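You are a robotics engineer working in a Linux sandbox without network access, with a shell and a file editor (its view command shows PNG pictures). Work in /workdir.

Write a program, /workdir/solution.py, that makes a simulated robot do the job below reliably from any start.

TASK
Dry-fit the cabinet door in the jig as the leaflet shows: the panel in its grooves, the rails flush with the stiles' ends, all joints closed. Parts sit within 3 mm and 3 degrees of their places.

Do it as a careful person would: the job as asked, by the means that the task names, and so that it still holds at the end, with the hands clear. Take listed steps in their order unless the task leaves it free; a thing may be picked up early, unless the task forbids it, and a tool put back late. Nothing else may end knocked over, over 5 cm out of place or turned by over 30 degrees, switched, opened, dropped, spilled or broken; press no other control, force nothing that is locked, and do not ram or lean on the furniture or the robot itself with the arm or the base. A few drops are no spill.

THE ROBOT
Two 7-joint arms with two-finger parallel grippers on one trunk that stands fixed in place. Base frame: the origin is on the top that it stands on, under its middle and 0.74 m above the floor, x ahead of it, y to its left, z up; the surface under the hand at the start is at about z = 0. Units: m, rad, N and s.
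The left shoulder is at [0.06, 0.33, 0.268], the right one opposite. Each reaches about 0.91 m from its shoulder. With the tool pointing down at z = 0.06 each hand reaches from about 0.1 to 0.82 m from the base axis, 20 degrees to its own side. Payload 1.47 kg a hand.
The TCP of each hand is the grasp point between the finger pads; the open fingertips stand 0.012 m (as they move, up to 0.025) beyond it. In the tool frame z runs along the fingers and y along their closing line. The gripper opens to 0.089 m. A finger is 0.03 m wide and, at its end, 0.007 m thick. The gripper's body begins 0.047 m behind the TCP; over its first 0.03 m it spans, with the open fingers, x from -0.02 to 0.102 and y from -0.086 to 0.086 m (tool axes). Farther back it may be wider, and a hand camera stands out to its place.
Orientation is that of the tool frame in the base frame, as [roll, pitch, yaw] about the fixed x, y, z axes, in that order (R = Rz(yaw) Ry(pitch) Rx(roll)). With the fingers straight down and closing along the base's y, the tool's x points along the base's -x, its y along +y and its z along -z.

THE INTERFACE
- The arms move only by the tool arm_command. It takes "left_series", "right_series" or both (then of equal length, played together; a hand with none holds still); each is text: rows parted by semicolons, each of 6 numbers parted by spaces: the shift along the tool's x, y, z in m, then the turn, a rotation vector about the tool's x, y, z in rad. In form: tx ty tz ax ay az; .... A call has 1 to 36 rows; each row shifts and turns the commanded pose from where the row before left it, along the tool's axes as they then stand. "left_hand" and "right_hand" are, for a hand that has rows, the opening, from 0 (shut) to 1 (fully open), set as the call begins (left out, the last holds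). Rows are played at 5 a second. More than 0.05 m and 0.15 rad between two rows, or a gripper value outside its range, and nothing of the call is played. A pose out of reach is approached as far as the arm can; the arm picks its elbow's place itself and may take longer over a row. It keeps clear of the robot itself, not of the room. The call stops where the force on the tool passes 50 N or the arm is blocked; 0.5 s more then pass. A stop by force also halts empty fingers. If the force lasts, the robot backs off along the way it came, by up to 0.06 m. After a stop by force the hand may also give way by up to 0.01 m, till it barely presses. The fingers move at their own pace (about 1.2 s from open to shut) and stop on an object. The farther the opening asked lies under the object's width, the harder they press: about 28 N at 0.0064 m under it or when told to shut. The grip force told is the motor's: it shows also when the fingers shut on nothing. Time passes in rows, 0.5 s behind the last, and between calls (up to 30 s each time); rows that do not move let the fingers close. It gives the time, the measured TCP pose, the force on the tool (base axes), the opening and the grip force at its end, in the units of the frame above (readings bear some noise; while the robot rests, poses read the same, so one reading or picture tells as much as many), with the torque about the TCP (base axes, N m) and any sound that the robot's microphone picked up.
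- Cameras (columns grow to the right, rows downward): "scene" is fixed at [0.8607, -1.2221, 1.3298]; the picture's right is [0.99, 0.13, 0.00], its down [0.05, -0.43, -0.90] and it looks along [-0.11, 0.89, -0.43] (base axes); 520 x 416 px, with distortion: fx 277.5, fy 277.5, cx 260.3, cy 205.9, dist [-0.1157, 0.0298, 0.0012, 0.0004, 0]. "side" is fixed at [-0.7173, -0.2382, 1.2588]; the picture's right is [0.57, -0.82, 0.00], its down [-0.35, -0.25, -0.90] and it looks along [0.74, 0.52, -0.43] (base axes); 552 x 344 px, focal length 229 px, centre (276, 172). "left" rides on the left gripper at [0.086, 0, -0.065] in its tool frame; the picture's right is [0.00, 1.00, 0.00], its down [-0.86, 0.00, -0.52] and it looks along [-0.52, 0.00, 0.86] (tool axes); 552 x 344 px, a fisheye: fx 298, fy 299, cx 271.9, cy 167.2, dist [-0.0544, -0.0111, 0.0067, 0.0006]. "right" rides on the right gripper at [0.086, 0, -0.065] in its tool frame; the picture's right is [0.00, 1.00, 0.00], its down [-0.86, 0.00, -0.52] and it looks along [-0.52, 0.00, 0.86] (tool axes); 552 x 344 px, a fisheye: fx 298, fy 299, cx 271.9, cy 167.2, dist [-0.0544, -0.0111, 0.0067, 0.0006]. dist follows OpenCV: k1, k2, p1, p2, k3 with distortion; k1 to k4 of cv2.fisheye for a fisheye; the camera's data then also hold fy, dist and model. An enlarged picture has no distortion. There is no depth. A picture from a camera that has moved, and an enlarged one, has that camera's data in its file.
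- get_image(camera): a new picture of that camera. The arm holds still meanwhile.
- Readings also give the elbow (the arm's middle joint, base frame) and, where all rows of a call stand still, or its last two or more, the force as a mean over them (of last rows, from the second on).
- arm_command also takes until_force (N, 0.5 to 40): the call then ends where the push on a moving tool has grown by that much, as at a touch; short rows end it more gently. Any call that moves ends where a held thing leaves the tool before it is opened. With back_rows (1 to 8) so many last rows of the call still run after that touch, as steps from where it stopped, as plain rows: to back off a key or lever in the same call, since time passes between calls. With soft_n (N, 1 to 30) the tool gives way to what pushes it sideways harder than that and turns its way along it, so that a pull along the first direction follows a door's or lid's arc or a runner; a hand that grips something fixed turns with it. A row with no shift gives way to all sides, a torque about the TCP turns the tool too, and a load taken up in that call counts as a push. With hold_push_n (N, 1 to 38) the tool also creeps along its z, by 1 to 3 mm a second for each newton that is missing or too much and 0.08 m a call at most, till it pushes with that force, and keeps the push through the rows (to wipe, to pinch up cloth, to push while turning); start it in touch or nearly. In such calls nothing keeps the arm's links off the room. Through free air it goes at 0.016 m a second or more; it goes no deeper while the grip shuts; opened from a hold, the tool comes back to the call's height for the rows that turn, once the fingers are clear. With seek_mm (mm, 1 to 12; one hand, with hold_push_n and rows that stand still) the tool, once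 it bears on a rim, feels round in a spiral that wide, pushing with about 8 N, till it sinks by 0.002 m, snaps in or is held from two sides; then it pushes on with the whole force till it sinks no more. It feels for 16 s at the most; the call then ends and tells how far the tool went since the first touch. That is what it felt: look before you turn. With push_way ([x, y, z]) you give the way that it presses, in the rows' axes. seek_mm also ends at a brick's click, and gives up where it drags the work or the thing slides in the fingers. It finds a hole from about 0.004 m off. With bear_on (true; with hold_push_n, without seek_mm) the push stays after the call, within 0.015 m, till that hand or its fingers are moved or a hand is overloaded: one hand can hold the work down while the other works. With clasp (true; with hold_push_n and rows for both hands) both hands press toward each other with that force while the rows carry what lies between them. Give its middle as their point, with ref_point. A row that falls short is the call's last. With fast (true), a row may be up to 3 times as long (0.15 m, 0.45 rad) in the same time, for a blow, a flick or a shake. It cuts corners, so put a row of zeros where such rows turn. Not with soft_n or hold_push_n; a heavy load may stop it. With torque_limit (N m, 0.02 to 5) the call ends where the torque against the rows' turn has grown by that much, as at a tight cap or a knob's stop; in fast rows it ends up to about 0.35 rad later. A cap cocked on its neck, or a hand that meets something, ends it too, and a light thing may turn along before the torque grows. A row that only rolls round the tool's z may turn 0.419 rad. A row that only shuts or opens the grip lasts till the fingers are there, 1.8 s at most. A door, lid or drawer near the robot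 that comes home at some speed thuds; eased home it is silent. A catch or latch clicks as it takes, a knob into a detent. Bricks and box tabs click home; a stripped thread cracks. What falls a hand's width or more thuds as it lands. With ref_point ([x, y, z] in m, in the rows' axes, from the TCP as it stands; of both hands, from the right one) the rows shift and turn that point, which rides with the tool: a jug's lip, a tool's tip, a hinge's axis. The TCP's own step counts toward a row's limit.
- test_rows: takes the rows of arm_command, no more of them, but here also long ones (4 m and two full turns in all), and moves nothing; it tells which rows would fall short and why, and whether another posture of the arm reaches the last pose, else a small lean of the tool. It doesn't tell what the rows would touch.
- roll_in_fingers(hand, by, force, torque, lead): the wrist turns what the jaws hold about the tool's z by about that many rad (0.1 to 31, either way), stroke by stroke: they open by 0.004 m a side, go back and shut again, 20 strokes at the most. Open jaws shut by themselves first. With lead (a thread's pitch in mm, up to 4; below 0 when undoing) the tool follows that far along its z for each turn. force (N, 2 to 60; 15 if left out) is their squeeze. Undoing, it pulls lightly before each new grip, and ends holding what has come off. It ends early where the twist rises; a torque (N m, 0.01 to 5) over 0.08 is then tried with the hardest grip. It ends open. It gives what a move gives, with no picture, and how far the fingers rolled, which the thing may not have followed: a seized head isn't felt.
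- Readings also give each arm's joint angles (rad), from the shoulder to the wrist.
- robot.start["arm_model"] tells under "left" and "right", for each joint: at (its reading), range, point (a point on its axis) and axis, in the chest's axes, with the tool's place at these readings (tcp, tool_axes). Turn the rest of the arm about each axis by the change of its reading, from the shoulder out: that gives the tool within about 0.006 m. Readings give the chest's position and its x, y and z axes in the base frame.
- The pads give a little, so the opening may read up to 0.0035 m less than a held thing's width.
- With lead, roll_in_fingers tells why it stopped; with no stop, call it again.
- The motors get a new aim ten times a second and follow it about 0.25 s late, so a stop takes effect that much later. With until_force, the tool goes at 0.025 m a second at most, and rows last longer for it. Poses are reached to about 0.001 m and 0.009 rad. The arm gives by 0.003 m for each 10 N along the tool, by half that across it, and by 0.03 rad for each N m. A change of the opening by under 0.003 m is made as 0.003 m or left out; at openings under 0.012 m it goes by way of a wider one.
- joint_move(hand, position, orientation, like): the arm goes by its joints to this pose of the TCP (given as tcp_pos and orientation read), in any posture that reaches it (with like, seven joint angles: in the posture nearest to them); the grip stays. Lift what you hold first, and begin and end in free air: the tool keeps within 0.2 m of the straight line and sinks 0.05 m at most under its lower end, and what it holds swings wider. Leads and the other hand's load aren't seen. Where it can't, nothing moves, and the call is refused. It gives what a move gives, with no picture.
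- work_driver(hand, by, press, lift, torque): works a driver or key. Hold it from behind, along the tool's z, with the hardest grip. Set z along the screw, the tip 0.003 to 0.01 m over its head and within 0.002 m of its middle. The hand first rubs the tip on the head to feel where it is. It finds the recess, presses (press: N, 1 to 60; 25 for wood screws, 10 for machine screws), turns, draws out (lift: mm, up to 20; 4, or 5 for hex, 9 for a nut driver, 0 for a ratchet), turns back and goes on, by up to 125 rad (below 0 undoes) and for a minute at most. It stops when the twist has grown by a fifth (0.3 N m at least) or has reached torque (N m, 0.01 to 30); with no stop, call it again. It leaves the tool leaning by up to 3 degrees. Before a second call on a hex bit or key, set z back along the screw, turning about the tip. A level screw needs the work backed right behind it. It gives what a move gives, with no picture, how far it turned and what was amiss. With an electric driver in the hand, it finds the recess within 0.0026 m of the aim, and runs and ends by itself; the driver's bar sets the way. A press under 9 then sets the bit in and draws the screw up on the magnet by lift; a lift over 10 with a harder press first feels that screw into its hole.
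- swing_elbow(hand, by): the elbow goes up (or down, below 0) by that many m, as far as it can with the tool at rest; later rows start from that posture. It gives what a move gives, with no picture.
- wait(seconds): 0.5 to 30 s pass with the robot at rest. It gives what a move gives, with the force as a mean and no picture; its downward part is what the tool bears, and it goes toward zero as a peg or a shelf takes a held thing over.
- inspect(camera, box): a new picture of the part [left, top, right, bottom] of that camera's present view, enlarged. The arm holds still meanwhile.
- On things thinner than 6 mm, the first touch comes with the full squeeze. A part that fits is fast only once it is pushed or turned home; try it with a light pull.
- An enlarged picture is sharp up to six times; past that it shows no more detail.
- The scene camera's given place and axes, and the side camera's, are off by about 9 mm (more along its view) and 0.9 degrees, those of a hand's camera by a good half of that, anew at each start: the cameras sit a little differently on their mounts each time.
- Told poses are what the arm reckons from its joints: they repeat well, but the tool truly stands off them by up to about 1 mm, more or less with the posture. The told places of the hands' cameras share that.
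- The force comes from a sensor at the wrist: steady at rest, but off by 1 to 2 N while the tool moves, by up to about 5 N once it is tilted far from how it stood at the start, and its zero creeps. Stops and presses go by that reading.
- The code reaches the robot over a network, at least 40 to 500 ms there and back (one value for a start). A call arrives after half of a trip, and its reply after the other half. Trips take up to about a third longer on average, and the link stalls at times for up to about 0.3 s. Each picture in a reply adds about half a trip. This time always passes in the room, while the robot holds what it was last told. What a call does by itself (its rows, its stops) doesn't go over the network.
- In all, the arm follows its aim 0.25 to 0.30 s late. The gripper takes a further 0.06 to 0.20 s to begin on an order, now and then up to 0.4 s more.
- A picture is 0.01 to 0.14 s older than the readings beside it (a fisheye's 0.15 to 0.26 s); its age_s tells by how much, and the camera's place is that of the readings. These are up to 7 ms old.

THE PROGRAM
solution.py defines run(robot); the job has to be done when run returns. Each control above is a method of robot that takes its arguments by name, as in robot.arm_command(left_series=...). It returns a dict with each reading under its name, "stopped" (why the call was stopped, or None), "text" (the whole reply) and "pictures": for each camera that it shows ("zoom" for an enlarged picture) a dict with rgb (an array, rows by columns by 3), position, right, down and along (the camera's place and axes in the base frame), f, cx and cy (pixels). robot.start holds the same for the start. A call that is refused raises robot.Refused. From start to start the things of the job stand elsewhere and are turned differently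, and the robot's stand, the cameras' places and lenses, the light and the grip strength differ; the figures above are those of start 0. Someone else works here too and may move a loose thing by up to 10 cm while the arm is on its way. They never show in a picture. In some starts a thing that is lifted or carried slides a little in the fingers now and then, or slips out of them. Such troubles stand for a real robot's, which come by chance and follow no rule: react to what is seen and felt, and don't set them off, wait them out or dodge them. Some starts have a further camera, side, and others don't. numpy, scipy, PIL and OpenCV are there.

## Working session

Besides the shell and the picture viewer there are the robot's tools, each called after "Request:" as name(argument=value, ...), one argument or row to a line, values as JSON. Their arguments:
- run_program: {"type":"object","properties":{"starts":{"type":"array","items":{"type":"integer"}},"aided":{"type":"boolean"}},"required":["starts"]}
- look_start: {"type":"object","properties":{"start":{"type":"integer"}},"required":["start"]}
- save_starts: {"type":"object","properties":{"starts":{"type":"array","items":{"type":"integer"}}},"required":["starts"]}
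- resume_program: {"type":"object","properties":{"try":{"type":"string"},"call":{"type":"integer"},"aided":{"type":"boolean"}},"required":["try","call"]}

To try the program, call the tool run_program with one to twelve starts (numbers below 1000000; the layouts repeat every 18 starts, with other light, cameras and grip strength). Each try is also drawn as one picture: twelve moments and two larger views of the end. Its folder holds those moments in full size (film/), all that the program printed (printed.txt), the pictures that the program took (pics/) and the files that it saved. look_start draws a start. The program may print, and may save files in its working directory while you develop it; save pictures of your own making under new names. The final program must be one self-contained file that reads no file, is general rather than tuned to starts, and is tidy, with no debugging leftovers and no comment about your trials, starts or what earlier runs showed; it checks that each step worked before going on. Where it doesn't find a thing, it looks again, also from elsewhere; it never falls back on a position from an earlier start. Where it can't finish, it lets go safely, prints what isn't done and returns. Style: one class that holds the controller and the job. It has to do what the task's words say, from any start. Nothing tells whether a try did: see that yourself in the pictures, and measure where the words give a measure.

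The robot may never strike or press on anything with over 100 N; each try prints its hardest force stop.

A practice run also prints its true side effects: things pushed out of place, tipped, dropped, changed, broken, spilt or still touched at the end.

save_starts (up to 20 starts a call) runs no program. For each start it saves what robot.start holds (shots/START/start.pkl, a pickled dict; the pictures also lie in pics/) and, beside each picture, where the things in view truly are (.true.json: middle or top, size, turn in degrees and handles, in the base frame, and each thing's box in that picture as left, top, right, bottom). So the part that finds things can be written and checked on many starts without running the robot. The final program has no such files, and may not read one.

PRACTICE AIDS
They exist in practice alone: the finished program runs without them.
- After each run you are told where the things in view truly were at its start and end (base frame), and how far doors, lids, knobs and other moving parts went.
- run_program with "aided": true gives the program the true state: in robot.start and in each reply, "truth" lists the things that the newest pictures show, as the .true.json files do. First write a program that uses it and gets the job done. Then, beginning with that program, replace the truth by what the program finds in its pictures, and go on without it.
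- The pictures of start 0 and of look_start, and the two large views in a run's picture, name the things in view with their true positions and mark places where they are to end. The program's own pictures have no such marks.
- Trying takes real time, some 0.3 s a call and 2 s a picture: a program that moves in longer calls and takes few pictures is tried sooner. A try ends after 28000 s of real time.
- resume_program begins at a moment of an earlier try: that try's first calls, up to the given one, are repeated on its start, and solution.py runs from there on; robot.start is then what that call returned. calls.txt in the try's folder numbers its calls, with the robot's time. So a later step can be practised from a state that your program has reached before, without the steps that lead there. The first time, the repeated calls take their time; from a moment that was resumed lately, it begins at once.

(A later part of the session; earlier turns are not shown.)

```bash
cd /workdir && cat src/40_fit.py src/45_find.py
```

```text
    # ------------------------------------------------------------------ measuring

    def make_view(self, hand, picture):
        axes = Rotation.from_matrix(np.c_[picture['right'], picture['down'], picture['along']]).as_matrix()
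        tone = cv2.GaussianBlur(np.log(picture['rgb'].astype(np.float32) + 20), (0, 0), 0.8)
        peer = self.OTHER[hand]
        middles, radii = self.body(peer, self.joints(peer))
        balls = np.unique(np.c_[middles[0, :6].reshape(-1, 3), radii[:6].ravel()], axis=0)
        fingers = Record(shape=Record(planes=self.hand(hand).shape.planes[:2]), pose=self.tool(hand))
        return Record(arm=self.arms[hand], told=frame(picture['position'], axes), pose=np.eye(4), tone=tone,
                      focal=picture['f'], centre=np.array([picture['cx'], picture['cy']]) - 0.5,
                      hands=[fingers, self.hand(peer)], balls=balls, edges={})

    @staticmethod
    def camera(view):
        """Where the camera truly was: as told, corrected for its mount and for this one view."""
        return view.told @ view.arm.mount.pose @ view.pose

    def pixels(self, view, points):
        local = moved(inverse(self.camera(view)), points)
        return view.centre + view.focal * local[..., :2] / np.maximum(local[..., 2:], 1e-3)

    def visible(self, view, points, things):
        """Which points lie in the picture and behind neither these things nor the robot."""
        eye, pixels = self.camera(view)[:3, 3], self.pixels(view, points)
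        seen = np.all((pixels > 5) & (pixels < np.array(view.tone.shape[1::-1]) - 6), 1)
        for thing in [*things, *view.hands]:
            seen[seen] = ~self.hidden(thing, eye, points[seen])
        rays, balls = points[seen] - eye, view.balls[:, :3] - eye
        along = unit(rays) @ balls.T
        hit = (length(balls) ** 2 - along ** 2 < view.balls[:, 3] ** 2) & (along > 0) & (along < length(rays)[:, None])
        seen[seen] = ~hit.any(1)
        return seen

    def match(self, view, thing, chosen, reach):
        """For edge points of a thing: the edge's normal in the picture, and offset and strength of the nearest step.

        Reach and offset count in units of a pixel or, from close by, of the width of an eased edge.
        """
        points = moved(thing.pose, thing.shape.points[chosen])
        pixels = self.pixels(view, points)
        along = unit(self.pixels(view, points + 1e-3 * thing.shape.ways[chosen] @ thing.pose[:3, :3].T) - pixels)
        normal = along[:, ::-1] * [-1, 1]
        slack = np.hypot(0.9, 4e-4 * view.focal / length(points - self.camera(view)[:3, 3]).mean())
        reach = reach * slack
        marks = np.arange(-np.ceil(reach) - 2, np.ceil(reach) + 3)
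        grid = (pixels[:, None] + marks[:, None] * normal[:, None]).astype(np.float32)
        along = along[:, None].astype(np.float32)
        profile = sum(cv2.remap(view.tone, grid + k * along, None, cv2.INTER_LINEAR, borderMode=cv2.BORDER_REPLICATE)
                      for k in (-3, -1.5, 0, 1.5, 3)) / 5
        slope = length(profile[:, 2:] - profile[:, :-2]) / 2
        before, at, after = slope[:, :-2], slope[:, 1:-1], slope[:, 2:]
        peak = (at >= before) & (at > after) & (at > 0.012)
        offsets = marks[2:-2] + peak * 0.5 * (before - after) / np.minimum(before - 2 * at + after, -1e-9)
        strength = peak * np.minimum(at / 0.05, 1)
        best = np.arange(len(points)), (strength * np.exp(-0.5 * (offsets / (0.6 * reach)) ** 2)).argmax(1)
        return normal / slack, offsets[best] / slack, strength[best]

    def adjust(self, things, views, free, reaches, others=()):
        """Shift poses till the things' edges lie on the pictures' edges, looking less far each round.

        free lists (record, leeway of its six degrees of freedom); a record is a thing, a view or a camera mount.
        """
        leeway = np.concatenate([spread for _, spread in free]) + 1e-9
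        total = np.zeros(len(leeway))
        for turn, reach in enumerate(reaches):
            if turn % 3 == 0:
                pairs = [(view, thing, self.visible(view, moved(thing.pose, thing.shape.points), [*things, *others]))
                         for view in views for thing in things]
            rows = []
            for view, thing, seen in pairs:
                if not seen.any():
                    continue
                normal, offset, weight = self.match(view, thing, seen, reach)
                into = inverse(self.camera(view)) @ thing.pose
                own = thing.shape.points[seen]
                local = moved(into, own)
                slope = np.c_[normal, -np.sum(normal * local[:, :2], 1) / local[:, 2]] * view.focal / local[:, 2:]
                by_thing = np.c_[slope @ into[:3, :3], np.cross(own, slope @ into[:3, :3])]
                by_camera = -np.c_[slope, np.cross(local, slope)]
                blocks = [by_thing if who is thing else by_camera * (who is view or who is view.arm.mount)
                          for who, _ in free]
                rows.append(np.column_stack([*blocks, offset, weight]))
            if not rows:
                return
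            rows = np.vstack(rows)
            slopes, offsets, step = rows[:, :-2], rows[:, -2], np.zeros(len(leeway))
            for width in (1, 0.5, 0.3, 0.25):
                weighted = slopes.T * rows[:, -1] ** 2 / (1 + ((offsets - slopes @ step) / (width * reach)) ** 2)
                weighted /= reach ** 2
                step = np.linalg.solve(weighted @ slopes + np.diag(leeway ** -2.0),
                                       weighted @ offsets - total / leeway ** 2)
            total += step
            for (who, _), change in zip(free, step.reshape(-1, 6)):
                who.pose = who.pose @ frame(change[:3], change[3:])

    def support(self, thing, views, others=()):
        """The share of a thing's visible edges that the pictures bear out; short edges count for more than their length."""
        hits, counts = np.zeros(3), np.full(3, 2.0)
        for view in views:
            seen = self.visible(view, moved(thing.pose, thing.shape.points), [thing, *others])
            if seen.any():
                _, offset, strength = self.match(view, thing, seen, 3)
                hits += strength * np.exp(-0.5 * (offset / 1.2) ** 2) @ thing.shape.ways[seen] ** 2
                counts += np.sum(thing.shape.ways[seen] ** 2, 0)
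        return np.average(hits / counts, weights=np.sqrt(counts - 1.9))

    @staticmethod
    def edge_map(view, blur):
        """At half size and for eight directions: how near a pixel is to an edge that runs that way."""
        if blur not in view.edges:
            gx, gy = (cv2.Sobel(view.tone, cv2.CV_32F, k, 1 - k, scale=1 / 8) for k in (1, 0))
            xx, xy, yy = (cv2.GaussianBlur((a * b).sum(2), (0, 0), 1) for a, b in ((gx, gx), (gx, gy), (gy, gy)))
            angle, strength = np.arctan2(-2 * xy, yy - xx), np.sqrt(np.hypot(2 * xy, yy - xx))
            ridge = cv2.Canny((gx * 4000).astype(np.int16), (gy * 4000).astype(np.int16), 36, 60, L2gradient=True) > 0
            maps = []
            for k in range(8):
                aligned, nearness = ridge & (np.cos(angle - k * np.pi / 4) > 0.8), 0
                for level in (0.015, 0.04):
                    away = cv2.distanceTransform(np.uint8(~(aligned & (strength > level))), cv2.DIST_L2, 3)[::2, ::2]
                    nearness = nearness + 0.5 * np.exp(-0.5 * np.minimum(away / blur, 9) ** 2)
                maps.append(np.pad(nearness[1:-1, 1:-1], 1))
            view.edges[blur] = np.array(maps)
        return view.edges[blur]

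    def on_edges(self, view, points, ways, blur):
        """How well edge points with their directions fall on the picture's edges, from 0 to 1."""
        edges, pixels = self.edge_map(view, blur), self.pixels(view, points)
        along = self.pixels(view, points + 1e-3 * ways) - pixels
        direction = np.rint(np.arctan2(along[..., 1], along[..., 0]) * 8 / np.pi).astype(int) % 8
        cell = np.clip(np.rint(pixels / 2), 0, np.array(edges.shape[:0:-1]) - 1).astype(int)
        return edges[direction, cell[..., 1], cell[..., 0]]

    @staticmethod
    def places(xs, ys, yaws):
        """A grid of poses on the bench."""
        poses = np.tile([frame(turn=[0, 0, yaw]) for yaw in yaws], (len(xs), len(ys), 1, 1, 1))
        poses[..., 0, 3], poses[..., 1, 3] = np.reshape(xs, (-1, 1, 1)), np.reshape(ys, (-1, 1))
        return poses.reshape(-1, 4, 4)

    def search(self, thing, views, places, leeway, others=()):
        """Put a thing at the best of these places, or leave it near its own; returns how well the pictures bear it out."""
        usual, scores = Record(shape=thing.shape, pose=places.mean(0) if thing.pose is None else thing.pose), 0
        for view in views:
            seen = self.visible(view, moved(usual.pose, thing.shape.points), [*others] + [usual] * (thing.pose is not None))
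            if thing.pose is None:
                seen &= ~self.hidden(Record(shape=thing.shape, pose=np.eye(4)), [0, 0, 9], thing.shape.points)
            sample = self.random.permutation(np.flatnonzero(seen))[:min(seen.sum() // 3, 50)]
            points, ways = thing.shape.points[sample], thing.shape.ways[sample]
            scores = scores + np.concatenate([
                self.on_edges(view, moved(some, points), ways @ some[:, :3, :3].transpose(0, 2, 1), 5).sum(1)
                for some in np.array_split(places, len(places) // 2000 + 1)])
        starts, found = [] if thing.pose is None else [thing.pose], []
        for _ in range(6):
            starts.append(places[scores.argmax()])
            scores[length(moved(places - starts[-1], thing.shape.corners[:8])).max(1) < 0.01] = 0
        for thing.pose in starts:
            self.adjust([thing], views, [(thing, leeway)], (8, 6, 4, 3, 2, 2), others)
            found.append((self.support(thing, views, others), thing.pose))
        quality, thing.pose = max(found, key=lambda entry: entry[0] + 0.03 * (entry is found[0]))
        return quality

    def find_steel_plate(self, views):
        """The place where two dark grey strips flank a wooden base."""
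        grid = np.stack(np.meshgrid(np.arange(0, 1, 0.005), np.arange(-0.6, 0.6, 0.005), 0.008, indexing='ij'), -1)
        steel = 0
        for view in views:
            usual = np.median(view.tone, (0, 1))
            grey = view.tone[..., 0] - view.tone[..., 2] < usual[0] - usual[2] - 0.22
            dark = view.tone[..., 1] < usual[1] - 0.2
            layers = np.dstack([grey & dark, grey]).astype(np.float32)
            steel = steel + cv2.remap(layers, self.pixels(view, grid[:, :, 0]).astype(np.float32), None, cv2.INTER_LINEAR)
        steel = cv2.GaussianBlur(steel, (0, 0), 1)
        places = self.places(np.arange(0.33, 0.68, 0.008), np.arange(-0.25, 0.3, 0.008), np.arange(0, np.pi, 0.05))
        scores = 0
        for y, layer, sign in ((0.06, 0, 1), (-0.06, 0, 1), (0, 1, -1), (0.09, 0, -0.5), (-0.09, 0, -0.5)):
            cell = np.rint(moved(places, np.linspace([-0.135, y, 0], [0.135, y, 0], 10)) / 0.005).astype(int)
            scores = scores + sign * steel[cell[..., 0], cell[..., 1] + 120, layer].sum(1)
        return places[scores.argmax()]

    # ------------------------------------------------------------------ finding the parts

    def things(self, *but):
        """Everything known to stand on the bench."""
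        things = [self.jig, self.leaflet, *self.boards.values(), *self.loose, *self.fitted]
        return [thing for thing in things if thing.pose is not None and not any(thing is other for other in but)]

    def sight_lines(self, view):
        """The straight edges of a picture: their ends in pixels, and the rays through these."""
        grey = np.uint8(np.clip(150 + 130 * (view.tone[..., 1] - np.median(view.tone[..., 1])), 0, 255))
        ends = cv2.createLineSegmentDetector(quant=1.0).detect(grey)[0].reshape(-1, 2, 2)
        camera, ends = self.camera(view), ends[np.argsort(-length(ends[:, 1] - ends[:, 0]))]
        rays = np.dstack([(ends - view.centre) / view.focal, np.ones((len(ends), 2))]) @ camera[:3, :3].T
        off_leaflet = ~self.hidden(self.leaflet, camera[:3, 3], camera[:3, 3] + rays.mean(1))
        return ends[off_leaflet][:260], rays[off_leaflet][:260]

    def edges_in_space(self, views):
        """Straight edges over the bench that two pictures agree on, best first: [edge, end, 3]."""
        found = []
        for (a, (_, rays)), (b, (ends, far)) in itertools.permutations([(v, self.sight_lines(v)) for v in views], 2):
            eye, planes = self.camera(a)[:3, 3], unit(np.cross(far[:, 0], far[:, 1]))
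            ranges = planes @ (self.camera(b)[:3, 3] - eye) / (rays @ planes.T + 1e-12)
            heights = eye[2] + ranges * rays[..., 2:]
            crossing = np.abs(unit(np.cross(rays[:, 0], rays[:, 1])) @ planes.T) < 0.985
            i, j = np.nonzero(crossing & np.all((heights > -0.003) & (heights < 0.17), 1))
            edges, span = eye + ranges[i, :, j, None] * rays[i], ends[j, 1:] - ends[j, :1]
            low, high = np.sort(np.sum((self.pixels(b, edges) - ends[j, :1]) * span, 2) / length(span) ** 2).T
            shared = (np.minimum(high, 1) - np.maximum(low, 0)) / (np.maximum(high, 1) - np.minimum(low, 0))
            found.append(np.c_[edges.reshape(-1, 6), shared][shared > 0.4])
        found = np.vstack(found)
        edges = found[:, :6].reshape(-1, 2, 3)
        points, ways = np.linspace(edges[:, 0], edges[:, 1], 7)[1:-1], unit(edges[:, 1] - edges[:, 0])
        scores = found[:, 6] + sum(np.minimum(2 * self.on_edges(view, points, ways, 2), 1).mean(0) ** 2 for view in views)
        return edges[np.argsort(-scores)[:3000]]

    @staticmethod
    def corners(edges):
        """Where two edges meet at a right angle: the corner, its three directions and how far both edges reach."""
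        middles, ways, spans = edges.mean(1), unit(edges[:, 1] - edges[:, 0]), length(edges[:, 1] - edges[:, 0])
        i, j = np.nonzero((np.abs(ways @ ways.T) < 0.12) & (spans[:, None] > spans) & (cdist(middles, middles) < 0.2))
        apart = middles[j] - middles[i]
        first, second = -np.sum(apart * ways[i], 1), np.sum(apart * ways[j], 1)
        u, v = ways[i] * np.sign(first)[:, None], ways[j] * np.sign(second)[:, None]
        w = unit(np.cross(u, v))
        middle, half = np.abs(np.c_[first, second]), np.c_[spans[i], spans[j]] / 2
        meet = (np.abs(np.sum(apart * w, 1)) < 0.003) & np.all((middle - half > -0.004) & (middle - half < 0.03), 1)
        return (middles[i] - middle[:, :1] * u)[meet], np.stack([u, np.cross(w, u), w], 2)[meet], (middle + half)[meet]

    @staticmethod
    def level_corners(edges):
        """The same for both ends of each level edge, taken for the top edge of a part that stands or lies."""
        edges = edges[np.abs(unit(edges[:, 1] - edges[:, 0])[:, 2]) < 0.2]
        edges = np.r_[edges, edges[:, ::-1]]
        spans, u = length(edges[:, 1] - edges[:, 0]), unit(edges[:, 1] - edges[:, 0])
        w = unit(np.cross(u, [0, 0, -1]))
        return edges[:, 0], np.stack([u, np.cross(w, u), w], 2), np.c_[spans, spans * np.nan]

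    def guesses(self, kind, edges, views):
        """Poses that put a part's corner on one of the edges' corners, the likeliest distinct ones."""
        origins, ways, spans = map(np.concatenate, zip(self.corners(edges), self.level_corners(edges)))
        poses = []
        for order, side in itertools.product(itertools.permutations(range(3)), (1, -1)):
            size = kind.size[list(order)]
            fits = ~np.any((spans > size[:2] + 0.005) | (spans < 0.3 * size[:2]), 1)
            some = np.tile(np.eye(4), (fits.sum(), 1, 1))
            some[:, :3, order] = ways[fits]
            some[:, :3, 1] *= np.linalg.det(some)[:, None]
            some[:, :3, 3] = origins[fits] + ways[fits] @ (size * [1, 1, side] / 2)
            poses.append(some)
        poses = np.concatenate(poses)
        poses = poses[poses[:, 2, 3] - np.abs(poses[:, 2, :3]) @ kind.size / 2 > -0.006]
        cells = np.c_[poses[:, :3, 3] / 0.003, np.abs(poses[:, :3, :3]).reshape(-1, 9) / 0.08].round()
        poses = poses[np.unique(cells, axis=0, return_index=True)[1]]
        signs = np.array([np.roll([along, a, b], axis) for axis in range(3) for a in (1, -1) for b in (1, -1)
                          for along in ((-0.75, -0.25, 0.25, 0.75) if axis != 1 else (0,))])
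        points, faces = moved(poses, signs * kind.size / 2), np.trunc(signs)
        along = (faces == 0) @ poses[:, :3, :3].transpose(0, 2, 1)
        scores = 0
        for view in views:
            eyes = moved(inverse(poses), self.camera(view)[None, :3, 3])
            seen = np.any(eyes * faces > kind.size / 2, 2)
            scores = scores + (seen * self.on_edges(view, points, along, 2)).sum(1) / seen.sum(1)
        chosen = []
        while len(chosen) < 8 and scores.max(initial=0) > 0:
            chosen.append(poses[scores.argmax()])
            scores[np.abs(moved(inverse(chosen[-1]), points) / (kind.size / 2 + 0.005)).max((1, 2)) < 1] = 0
        return chosen

    def redness(self, part, views, others):
        """The share of a part's visible bulk that is redder than the bench, as the door's wood is."""
        points, votes = moved(part.pose, part.shape.filling), [np.zeros(1)]
        for view in views:
            column, row = np.rint(self.pixels(view, points[self.visible(view, points, others)])).astype(int).T
            red = cv2.blur(view.tone[..., 0] - view.tone[..., 1], (5, 5))
            votes.append(np.clip((red[row, column] - np.median(red[::8, ::8])) / 0.04, 0, 1))
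        return np.concatenate(votes).mean()

    def settle(self, part, views, starts, reaches):
        """Fit a loose part from each of these poses and keep the best fit. The views give a little, as the arm does."""
        fits, others = [], self.things(part)
        for part.pose in starts:
            self.adjust([part], views, [(part, self.LOOSE)] + [(view, self.IN_VIEW / 4) for view in views], reaches, others)
            fits.append((self.support(part, views, others), part.pose))
            for view in views:
                view.pose = np.eye(4)
        part.quality, part.pose = max(fits, key=lambda fit: fit[0])
        part.quality *= 0.4 + 0.6 * self.redness(part, views, others)

    def room_between(self, shape, poses, things):
        """The least gap between a shape, at any of these poses, and the things; negative where they overlap."""
        least, poses = 0.05, np.reshape(poses, (-1, 4, 4))
        for thing in things:
            into = inverse(thing.pose) @ poses
            for solid, points in ((thing.shape, moved(into, shape.points)), (shape, moved(inverse(into), thing.shape.points))):
                near = np.all((points > solid.low - 0.02) & (points < solid.high + 0.02), -1)
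                least = self.depth(solid, points[near]).min(initial=least)
        return least

    def find_parts(self, views, wanted):
        """Add to the loose parts those of the wanted kinds that the pictures show."""
        edges = self.edges_in_space(views)
        for kind in wanted:
            for thing in self.things():
                edges = edges[self.depth(thing.shape, moved(inverse(thing.pose), edges)).max(1) > 0.0025]
            guesses = self.guesses(kind, edges[:900], views) + [seat.pose for seat in self.seats if seat.kind is kind]
            parts = [Record(kind=kind, shape=kind.shape, pose=pose) for pose in guesses
                     if self.room_between(kind.shape, pose, self.things()) > -0.005]
            for part in parts:
                self.settle(part, views, part.pose @ kind.confused[:2], (5, 4, 3, 3, 2, 2))
            print('   find', kind.name, sorted([round(float(p.quality), 2) for p in parts])[::-1][:3])  #D
            parts = [part for part in parts if part.quality > 0.5]
            self.loose += sorted(parts, key=lambda part: -part.quality)[:1]

    def find_board(self, hand, views):
        board, side = self.boards[hand], np.arange(0.1, 0.58, 0.007) * (1 if hand == 'left' else -1)
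        if board.pose is None or self.support(board, views, self.things(board)) < 0.4:
            board.pose, places = None, self.places(np.arange(0.38, 0.62, 0.007), side, np.arange(0, np.pi, 0.06))
            if self.search(board, views, places, self.ON_BENCH, self.things()) < 0.3:
                board.pose = None

    def survey(self, middle):
        """Look over a piece of the bench from four sides; forget what is no longer there and note what is."""
        hand, side = ('left', 1) if middle[1] > 0.1 else ('right', -1)
        self.park(self.OTHER[hand])
        views = self.views_of(hand, [*middle, 0.03], half_angle=0.55, offsets=[
            (0.03, 0.21 * side, 0.4), (0.22, 0, 0.4), (0.01, -0.22 * side, 0.4), (-0.13, -0.04 * side, 0.44)])
        self.loose = [part for part in self.loose if length(part.pose[:2, 3] - middle) > 0.2]
        if abs(middle[1]) > 0.2:
            self.find_board(hand, views)
        wanted = [self.stile, self.stile, self.panel, self.rail, self.rail]
        for part in self.loose + self.fitted:
            del wanted[[kind is part.kind for kind in wanted].index(True)]
        self.find_parts(views, wanted)

    def find_missing_parts(self):
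        """Look for parts that are not accounted for: where one was last seen, then all over the bench."""
        places = [(0.49, 0.37), (0.5, -0.25), (0.5, 0.05), (0.36, 0.3), (0.36, -0.3), (0.56, 0.46), (0.56, -0.4), (0.36, 0)]
        if self.last_seen is not None:
            places.insert(0, np.clip(self.last_seen, (0.36, -0.4), (0.56, 0.46)))
            places.sort(key=lambda place: length(place - self.last_seen))
        for place in places:
            if len(self.loose + self.fitted) < len(self.seats):
                self.survey(place)

    def examine(self, part):
        """Take a close look at a loose part from three sides, above all for where its groove is."""
        hand, middle = 'left' if part.pose[1, 3] > 0.05 else 'right', part.pose[:3, 3]
        self.park(self.OTHER[hand])
        views = self.views_of(hand, middle, [(0, -0.19, 0.29), (0.17, 0, 0.3), (0, 0.19, 0.29)],
                              half_angle=0.18 + length(part.kind.size))
        before = part.pose  #D
        self.settle(part, views, part.pose @ part.kind.confused, (12, 8, 6, 4, 3, 2, 2))
        print('   examine', part.kind.name, round(part.quality, 2), mm(inverse(before) @ part.pose))  #D
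        if part.quality < 0.45:
            self.forget(part)
            raise RuntimeError(f'the {part.kind.name} is no longer where it was')

    def forget(self, part):
        self.loose, self.last_seen = [other for other in self.loose if other is not part], part.pose[:2, 3]
```

```bash
cd /workdir && cat src/50_grasp.py src/60_handle.py
```

```text
    # ------------------------------------------------------------------ choosing grasps

    def grasps(self, kind):
        """The ways to pinch a part, in its own frame: one list for each turn of the hand."""
        half, families = kind.size / 2, []
        pad = np.array(list(itertools.product(np.linspace(-0.013, 0.013, 7), [0], np.linspace(-0.033, -0.001, 17))))
        marks = [np.linspace(-h, h, 2 * round(h / np.clip(h / 4, 0.003, 0.02)) + 1) for h in half]
        for axis, angle, roll in itertools.product(np.flatnonzero(half < 0.04), np.arange(24) * np.pi / 12, (1, -1)):
            closing, width = np.eye(3)[axis], kind.size[axis]
            along = frame(turn=angle * closing)[:3, (axis + 1) % 3]
            turn, family = np.c_[np.cross(roll * closing, along), roll * closing, along], []
            for tip in itertools.product(*[[0] if k == axis else marks[k] for k in range(3)]):
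                pose, touch = frame(tip - along * self.fingertip(width), turn), moved(frame(tip, turn), pad)
                touch = touch[np.all(np.abs(touch) < half, 1)]
                x, _, z = moved(inverse(pose), kind.shape.points[::3]).T
                if len(touch) > 0.16 * len(pad) and not np.any((z < -0.033) & (x > -0.04) & (x < 0.115)):
                    family.append(Record(pose=pose, width=width, by_faces=axis == 1, touch=touch.mean(0),
                                         cost=2 * len(pad) / len(touch) + along @ tip))
            families += [family] if family else []
        return families

    def crowding(self, grasp, pose, things):
        """How closely the hand passes the things on its way to a grasp, at the opening that suits best."""
        way = np.array([pose @ grasp.pose @ frame([0, 0, -back]) for back in (0, 0.02, 0.045)])
        shut = [self.room_between(self.hand_shape(grasp.width), way[0], [thing]) for thing in things]
        best = np.inf, grasp.width
        for opening in np.minimum(grasp.width + np.array([0.026, 0.016, 0.008]), 0.089) if min(shut) > 0.001 else ():
            rooms = np.minimum(shut, [self.room_between(self.hand_shape(opening), way, [thing]) for thing in things])
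            rooms = np.r_[rooms, (opening - grasp.width) / 2]
            cost = np.sum(np.maximum(0.008 - rooms, 0) ** 2) / 0.002 ** 2
            if rooms.min() > 0.001 and cost < best[0]:
                best = cost, opening
        return best

    def holds(self, part, poses, things, by_faces):
        """The ways in which a hand can come down to the part at each of these poses, the easiest first."""
        holds = []
        for family in part.kind.grasps:
            leans = np.array([np.arccos(np.clip(-(pose @ family[0].pose)[2, 2], -1, 1)) for pose in poses])
            if leans.max() > 0.9 or (by_faces and not family[0].by_faces):
                continue
            costs = [grasp.cost + (length(poses[-1][:2, :3] @ grasp.touch) / 0.025) ** 2 for grasp in family]
            least, best = np.inf, None
            for k in np.argsort(costs):
                if costs[k] < least:
                    crowding, openings = zip(*(self.crowding(family[k], pose, things) for pose in poses))
                    if costs[k] + sum(crowding) < least:
                        least, best = costs[k] + sum(crowding), dict(grasp=family[k], openings=openings)
            for hand in self.arms if best else ():
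                postures, efforts = zip(*(self.posture_before(hand, self.way_down(part, pose, best['grasp']),
                                                              other=self.arms[self.OTHER[hand]].rest) for pose in poses))
                if sum(efforts) < np.inf:
                    holds.append(Record(hand=hand, postures=postures, **best,
                                        cost=least + 6 * leans @ leans + 0.5 * sum(efforts)))
        return sorted(holds, key=lambda hold: hold.cost)

    def way_down(self, part, pose, grasp):
        """Two tool poses: with the part lifted clear of all the work, and with the part at this pose."""
        lowest = moved(pose, part.shape.corners)[:, 2].min()
        near_door = length(pose[:2, 3] - self.jig.pose[:2, 3]) < 0.25
        height = max((self.door_height if near_door else 0.11) + 0.035 - lowest, 0.03)
        return [frame([0, 0, height]) @ pose @ grasp.pose, pose @ grasp.pose]

    def meeting(self, giver, taker):
        """The postures in which one hand offers a part and the other is about to take it."""
        grasps = {hold.hand: hold.grasp.pose for hold in (giver, taker)}
        facing = Rotation.align_vectors([0, 1, 0], grasps['right'][:3, 2] - grasps['left'][:3, 2])[0].as_matrix()
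        least, best = np.inf, None
        for place, yaw, roll in itertools.product(([0.5, 0, 0.3], [0.5, 0.12, 0.27], [0.5, -0.12, 0.27]),
                                                  (0, 0.5, -0.5), np.arange(12) * np.pi / 6):
            pose = frame(place, [0, 0, yaw]) @ frame(turn=[0, roll, 0]) @ frame(turn=facing)
            offer, tool = pose @ giver.grasp.pose, pose @ taker.grasp.pose
            if max(offer[2, 2], tool[2, 2]) > 0.2 or self.room_between(self.hand_shape(0.05), tool, self.things()) < 0.03:
                continue
            posture, cost = self.posture_for(giver.hand, offer, other=self.arms[taker.hand].rest)
            if cost < least:
                before, effort = self.posture_before(taker.hand, [tool @ frame([0, 0, -0.12]), tool], other=posture)
                if cost + effort < least:
                    least, best = cost + effort, (posture, before)
        return best

    def choose_holds(self, part, seat):
        """How to bring a part to its seat: the hold that lifts it, the hold that sets it in and, if they differ, their meeting."""
        def ranked(*first):
            holds = [Record(goal=seat.pose @ turn, **vars(hold)) for turn in part.kind.alike
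                     for hold in self.holds(part, [*first, seat.pose @ turn], things, True)]
            return sorted(holds, key=lambda hold: hold.cost)

        things = [self.bench, *self.things(part)]
        plans = [(hold.cost, hold, hold) for hold in ranked(part.pose)[:1]]
        takers = ranked() if not plans or plans[0][0] > 30 else []
        for hand in self.arms:
            for taker in [hold for hold in takers if hold.hand == hand][:4]:
                in_the_way = Record(shape=self.hand_shape(taker.openings[0]), pose=part.pose @ taker.grasp.pose)
                givers = [hold for hold in self.holds(part, [part.pose], [in_the_way, *things], False) if hold.hand != hand]
                plans += [(giver.cost + taker.cost + 15, giver, taker) for giver in givers[:2]]
        for _, giver, taker in sorted(plans, key=lambda plan: plan[0]):
            meeting = None if giver is taker else self.meeting(giver, taker)
            if giver is taker or meeting:
                return giver, taker, meeting
        return None, None, None

    # ------------------------------------------------------------------ handling parts

    def check_grips(self):
        for hand, arm in self.arms.items():
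            if arm.load and self.state[hand + '_grip_width'] < arm.load.grasp.width - 0.005:
                name, arm.load, self.last_seen = arm.load.kind.name, None, self.tool(hand)[:2, 3]
                raise RuntimeError(f'the {name} slipped out of the {hand} hand')

    def grip(self, hand, opening):
        """Set the fingers and wait for them."""
        self.play(hand, [self.tool(hand)], opening=opening)

    def feel(self, hand, poses, step=0.005, force=8):
        """Move slowly and stop at a touch. Returns whether there was one."""
        return bool(self.play(hand, poses, step, until_force=force))

    @staticmethod
    def slips(part):
        """The poses to which a part may have slid or swung between the fingers that hold it."""
        pivot, shifts = frame(part.grasp.touch, part.grasp.pose[:3, :3]), np.linspace(-0.024, 0.024, 13)
        moves = np.tile([frame(turn=[0, angle, 0]) for angle in np.linspace(-0.6, 0.6, 31)], (13, 13, 1, 1, 1))
        moves[..., 0, 3], moves[..., 2, 3] = shifts[:, None, None], shifts[:, None]
        return part.pose @ pivot @ moves.reshape(-1, 4, 4) @ inverse(pivot)

    def sight(self, hand, part):
        """Correct a part's pose by what the hand that is to take it sees."""
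        views, others = [self.picture(hand, part.pose[:3, 3], 0.55)], self.things(part)
        before = part.pose  #D
        if self.arms[self.OTHER[hand]].load is part:
            self.search(part, views, self.slips(part), self.LOOSE / 2, others)
        else:
            self.adjust([part], views, [(part, self.AT_HAND)], (8, 6, 4, 3, 2, 2), others)
        print('   sight', hand, round(self.support(part, views, others), 2), mm(inverse(before) @ part.pose))  #D
        if self.support(part, views, others) < 0.45:
            raise RuntimeError(f'the {part.kind.name} is no longer where it was')

    def take(self, part, hold, posture):
        """Go to a part, looking at it on the way, and close the fingers on it."""
        hand, grasp, back = hold.hand, hold.grasp, frame([0, 0, -0.06])
        self.travel(hand, posture)
        came = [self.tool(hand)]
        try:
            self.sight(hand, part)
            if self.feel(hand, [part.pose @ grasp.pose @ back]):
                raise RuntimeError(f'something is in the way to the {part.kind.name}')
            came.append(self.tool(hand))
            self.sight(hand, part)
            tool = part.pose @ grasp.pose
            self.grip(hand, hold.openings[0])
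            self.feel(hand, [tool @ back, tool], 0.003, 6)
            if length(self.tool(hand)[:3, 3] - tool[:3, 3]) > 0.005:
                raise RuntimeError(f'the fingers do not get round the {part.kind.name}')
            self.grip(hand, 0)
            print('   gripped', self.state[hand + '_grip_width'], self.state[hand + '_contact_force'], mm(inverse(tool) @ self.tool(hand)))  #D
            if not -0.0045 < self.state[hand + '_grip_width'] - grasp.width < 0.003:
                self.grip(hand, hold.openings[0])
                raise RuntimeError(f'the fingers missed the {part.kind.name}')
        except RuntimeError:
            self.feel(hand, came[::-1], force=20)
            raise
        finally:
            self.forget(part)
        part.grasp, part.in_hand, self.arms[hand].load = grasp, inverse(grasp.pose), part

    def release(self, hand, opening, back):
        """Let go of what a hand holds and draw the fingers off it."""
        self.arms[hand].load = None
        self.grip(hand, opening)
        self.play(hand, [self.tool(hand) @ frame([0, 0, -back])], 0.008)

    def rise(self, hand):
        """Go straight up till the hand and its load are over the work."""
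        for _ in range(3):
            middles, radii = self.body(hand, self.joints(hand))
            lifts = np.arange(0, 0.25, 0.005)
            room = np.min([self.distance(box, middles[0, 6] + lifts[:, None, None] * [0, 0, 1]) - radii[6]
                           for box in self.work_space()], (0, 2))
            lift = lifts[np.argmax(room > 0.025)]
            if not lift or not self.feel(hand, [frame([0, 0, lift]) @ self.tool(hand)], force=15):
                return
        raise RuntimeError(f'the {hand} hand is caught')

    def fetch(self, part, giver, taker, meeting):
        """Pick a part up and, where it needs another grasp, hand it over."""
        self.park(self.OTHER[giver.hand])
        self.take(part, giver, giver.postures[0])
        part.home = part.pose
        self.rise(giver.hand)
        if meeting:
            self.travel(giver.hand, meeting[0])
            part.pose = self.tool(giver.hand) @ part.in_hand
            self.take(part, taker, meeting[1])
            self.release(giver.hand, giver.openings[0], 0.11)
            self.grip(giver.hand, 0.089)
            self.park(giver.hand)

    def open_places(self, part):
        """Shifts that bring a part over a free piece of the bench, the roomiest and nearest first."""
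        spots = self.places(np.arange(0.31, 0.6, 0.02), np.arange(-0.44, 0.53, 0.02), [0])[:, :2, 3]
        taken = np.vstack([moved(thing.pose, thing.shape.points)[:, :2] for thing in self.things(part)])
        shifts, outline = spots - part.pose[:2, 3], moved(part.pose, part.shape.filling)[:, :2]
        room = np.array([cdist(outline + shift, taken).min() for shift in shifts])
        order = np.argsort(0.15 * length(shifts) - np.minimum(room, 0.06))
        return np.c_[shifts, 0 * room][order[room[order] > 0.028]]

    def put_down(self, hand):
        """Set a held part down where it came from, or else on a free piece of the bench."""
        part = self.arms[hand].load
        part.pose, grasp = self.tool(hand) @ part.in_hand, Record(pose=inverse(part.in_hand), width=part.grasp.width)
        sink = [0, 0, -moved(part.pose, part.shape.corners)[:, 2].min()]
        for pose in [part.home] + [frame(shift + sink) @ part.pose for shift in self.open_places(part)[:200:4]]:
            crowding, opening = self.crowding(grasp, pose, [self.bench, *self.things()])
            posture, cost = self.posture_before(hand, self.way_down(part, pose, grasp))
            if crowding + cost < np.inf:
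                self.travel(hand, posture)
                self.feel(hand, [frame([0, 0, -0.01]) @ pose @ grasp.pose], 0.003, 5)
                self.last_seen = pose[:2, 3]
                self.release(hand, opening, 0.05)
                return self.rise(hand)
        raise RuntimeError(f'there is no place to put the {part.kind.name} down')

    def drag(self, part):
        """Draw a lying part that no hand can grasp into the open, under the closed fingertips."""
        things, up = self.things(part), part.pose[:3, 1] * np.sign(part.pose[2, 1])
        middle, high = part.pose[:3, 3], frame([0, 0, 0.15])
        flat = frame([*middle[:2], part.kind.size[1] / 2], np.cross(up, [0, 0, 1])) @ frame(turn=part.pose[:3, :3])
        shifts = [shift for shift in self.open_places(part) if 0.03 < length(shift) < 0.25 and self.room_between(
            part.shape, [frame(k * shift + [0, 0, 0.004]) @ part.pose for k in np.linspace(0.2, 1, 9)], things) > -0.002]
        for shift in shifts[:36:3]:
            if not self.holds(part, [frame(shift) @ flat], [self.bench, *things], False):
                continue
            options = []
            for lean, bearing, roll in itertools.product((0.1, 0.4, 0.7), np.arange(8) * np.pi / 4, np.arange(4) * np.pi / 2):
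                turn = frame(turn=[0, 0, bearing]) @ frame(turn=[0, np.pi + lean, 0]) @ frame(turn=[0, 0, roll])
                tool = frame(middle + up * part.kind.size[1] / 2) @ turn @ frame(np.sign(turn[2, :3].round(3)) * [0.015, 0.007, 0.025])
                way = [high @ tool, tool, frame(shift) @ tool, high @ frame(shift) @ tool]
                if self.room_between(self.hand_shape(0), self.line(way), things) > 0.006:
                    options += [(*self.posture_before(hand, way, other=self.arms[self.OTHER[hand]].rest), lean, hand, way)
                                for hand in self.arms]
            posture, _, _, hand, way = min(options, key=lambda option: option[1] + 10 * option[2], default=[None] * 5)
            if posture is None:
                continue
            print('   drag', hand, shift, way[1][:3, 2], way[1][:3, 0])  #D
            self.park(self.OTHER[hand])
            self.travel(hand, posture)
            self.sight(hand, part)
            self.forget(part)
            self.grip(hand, 0)
            self.feel(hand, [frame([0, 0, -0.012]) @ way[1]], 0.003, 4)
            if self.tool(hand)[2, 3] < way[1][2, 3] + 0.008:
                self.play(hand, [frame(shift) @ self.tool(hand)], 0.004, hold_push_n=4, push_way=(-way[1][2, :3]).tolist())
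            print('   dragged', self.state['stopped'], self.state[hand + '_contact_force'], self.tool(hand)[:3, 3] - way[2][:3, 3])  #D
            self.rise(hand)
            self.grip(hand, 0.089)
            return True
        return False

    # ------------------------------------------------------------------ building the door

    def watch(self, hand):
        """Bring a camera to where it sees the door's face."""
        own_side = unit(np.array([0.25, 1 if hand == 'left' else -1, 0]))
        ways = [frame(turn=[0, 0, yaw])[:3, 0] for yaw in np.arange(24) * np.pi / 12]
        offsets = np.array([way * reach + [0, 0, height] for way in ways for reach, height in ((0.33, 0.19), (0.27, 0.25))])
        merits = np.abs(offsets @ self.change_of_view() @ self.jig.pose[:3, 1]) + 0.6 * offsets @ own_side
        if not self.aim(hand, self.jig.pose[:3, 3] + [0, 0, 0.11], offsets[np.argsort(-merits)]):
            raise RuntimeError(f'the {hand} hand cannot get a view of the door')

    def door_views(self, working=None):
        """Pictures from both hands, tied to the jig. A working hand looks down past its fingers."""
        views = [self.picture(hand, (self.tool(hand) @ frame([0, 0, 0.08]))[:3, 3], 0.55) if hand == working
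                 else self.picture(hand, self.jig.pose[:3, 3] + [0, 0, 0.11], 0.45)
                 for hand in sorted(self.arms, key=lambda hand: hand != working)]
        self.adjust([self.jig], views, [(view, self.IN_VIEW) for view in views], (10, 8, 6, 4, 3, 2, 2),
                    self.things(self.jig) + [arm.load for arm in self.arms.values() if arm.load])
        return views

    def gauge(self, hand):
        """Measure where the held part is, against the jig and in the fingers."""
        part = self.arms[hand].load
        part.pose = self.tool(hand) @ part.in_hand
        views = self.door_views(hand)
        tool = self.camera(views[0]) @ inverse(views[0].told @ views[0].arm.mount.pose) @ self.tool(hand)
        part.pose = tool @ part.in_hand
        quality = self.search(part, views, self.slips(part), self.IN_GRIP, self.things())
        print('   gauge', round(quality, 2), [round(float(self.support(self.jig, [v], [part, *self.fitted])), 2) for v in views], 'slip', mm(inverse(tool @ part.in_hand) @ part.pose), end=' ')  #D
        if quality < 0.4:
            raise RuntimeError(f'the {part.kind.name} is not to be seen in the hand')
        part.in_hand = inverse(tool) @ part.pose

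    def line_up(self, hand, goal):
        """Move the held part till the pictures show it at the goal. Returns the tool's pose for that."""
        part = self.arms[hand].load
        for _ in range(5):
            self.gauge(hand)
            print('off', mm(inverse(goal) @ part.pose))  #D
            miss = length(moved(goal - part.pose, part.shape.corners)).max()
            aim = goal @ inverse(part.pose) @ self.tool(hand)
            way = [frame([0, 0, max(part.pose[2, 3] - goal[2, 3], 0)]) @ aim, aim]
            postures = self.predict(hand, self.joints(hand), self.line([self.tool(hand), *way]))
            if postures is None or self.gaps(hand, postures, low=True).min() < 0.004:
                break
            if self.feel(hand, way, 0.003, 6):
                self.play(hand, [frame([0, 0, 0.008]) @ self.tool(hand)], 0.003)
            elif miss < 0.003:
                return aim
        raise RuntimeError(f'the {part.kind.name} does not come into line')

    def lower(self, hand, seat, goal):
        """Lower the held part till it sits in its seat; where it lands on an edge, try beside that."""
        for x, y in ((0, 0), (0, 0), (0, 1), (0, -1), (1, 0), (-1, 0)):
            beside = frame(self.jig.pose[:3, :2] @ [x, y] * 0.0012) @ goal
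            for height in seat.stages:
                tool = frame([0, 0, -height]) @ self.line_up(hand, frame([0, 0, height]) @ beside)
            self.feel(hand, [frame([0, 0, height]) @ tool, frame([0, 0, -0.005]) @ tool], 0.0015, 8)
            print('   lower', x, y, mm(inverse(tool) @ self.tool(hand)), self.state[hand + '_contact_force'], self.state[hand + '_torque'], bool(self.state['stopped']))  #D
            short = self.tool(hand)[2, 3] - tool[2, 3]
            if short > 0.0015:
                self.gauge(hand)
                short = moved(self.arms[hand].load.pose - goal, seat.kind.shape.corners)[:, 2].max() - 0.001
                print('short', round(short * 1000, 1))  #D
            if short <= 0.0015:
                return
            self.rise(hand)
            self.relooks += 1
            self.watch(self.OTHER[hand])
        raise RuntimeError(f'the {seat.name} does not go in')

    def set_in(self, seat, hold):
        """Carry the held part over its seat, line it up under the other hand's eye, lower it and let go."""
        hand, part = hold.hand, self.arms[hold.hand].load
        self.travel(hand, hold.postures[-1])
        self.watch(self.OTHER[hand])
        self.lower(hand, seat, hold.goal)
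        seat.part, part.pose = part, seat.pose
        self.note_door()
        self.release(hand, hold.openings[-1], 0.045)
        self.rise(hand)
        self.grip(hand, 0.089)
        if self.misfits(self.door_views(hand), [seat]):
            self.check_door()

    def note_door(self):
        self.fitted = [seat.part for seat in self.seats if seat.part]
        self.door_height = max([0.11] + [moved(part.pose, part.shape.corners)[:, 2].max() for part in self.fitted])

    def misfits(self, views, seats):
        """Those of the seats whose part the pictures do not show in its place. Closed joints show no edge."""
        misfits = []
        for seat in seats:
            shape, others = Record(**vars(seat.kind.shape)), self.things(seat.part)
            for other in others:
                free = self.depth(other.shape, moved(inverse(other.pose) @ seat.pose, shape.points)) > 0.0008
                shape.points, shape.ways = shape.points[free], shape.ways[free]
            seen = Record(shape=shape, pose=seat.pose)
            self.adjust([seen], views, [(seen, self.IN_GRIP / 3)], (6, 5, 4, 3, 2, 2), others)
            along, _, up = (moved(seen.pose - seat.pose, shape.corners) @ self.jig.pose[:3, :3]).T
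            print('   check', seat.name, round(self.support(seen, views, others), 2), mm(inverse(seat.pose) @ seen.pose))  #D
            if self.support(seen, views, others) < 0.35 or abs(along.mean()) > 0.0022 or up.max() > 0.003:
                misfits.append(seat)
        return misfits

    def check_door(self):
        """Look at the door from both sides. A part that is off its seat has to be found and fitted anew."""
        for hand in self.arms:
            self.park(hand)
        for hand in self.arms:
            self.watch(hand)
        views = self.door_views()
        if self.support(self.jig, views, self.things(self.jig)) < 0.55:
            self.find_jig()
            self.lay_out_seats()
            self.watch('right')
            views = self.door_views()
        for seat in self.misfits(views, [seat for seat in self.seats if seat.part]):
            seat.part, self.last_seen = None, seat.pose[:2, 3]
        self.note_door()
```

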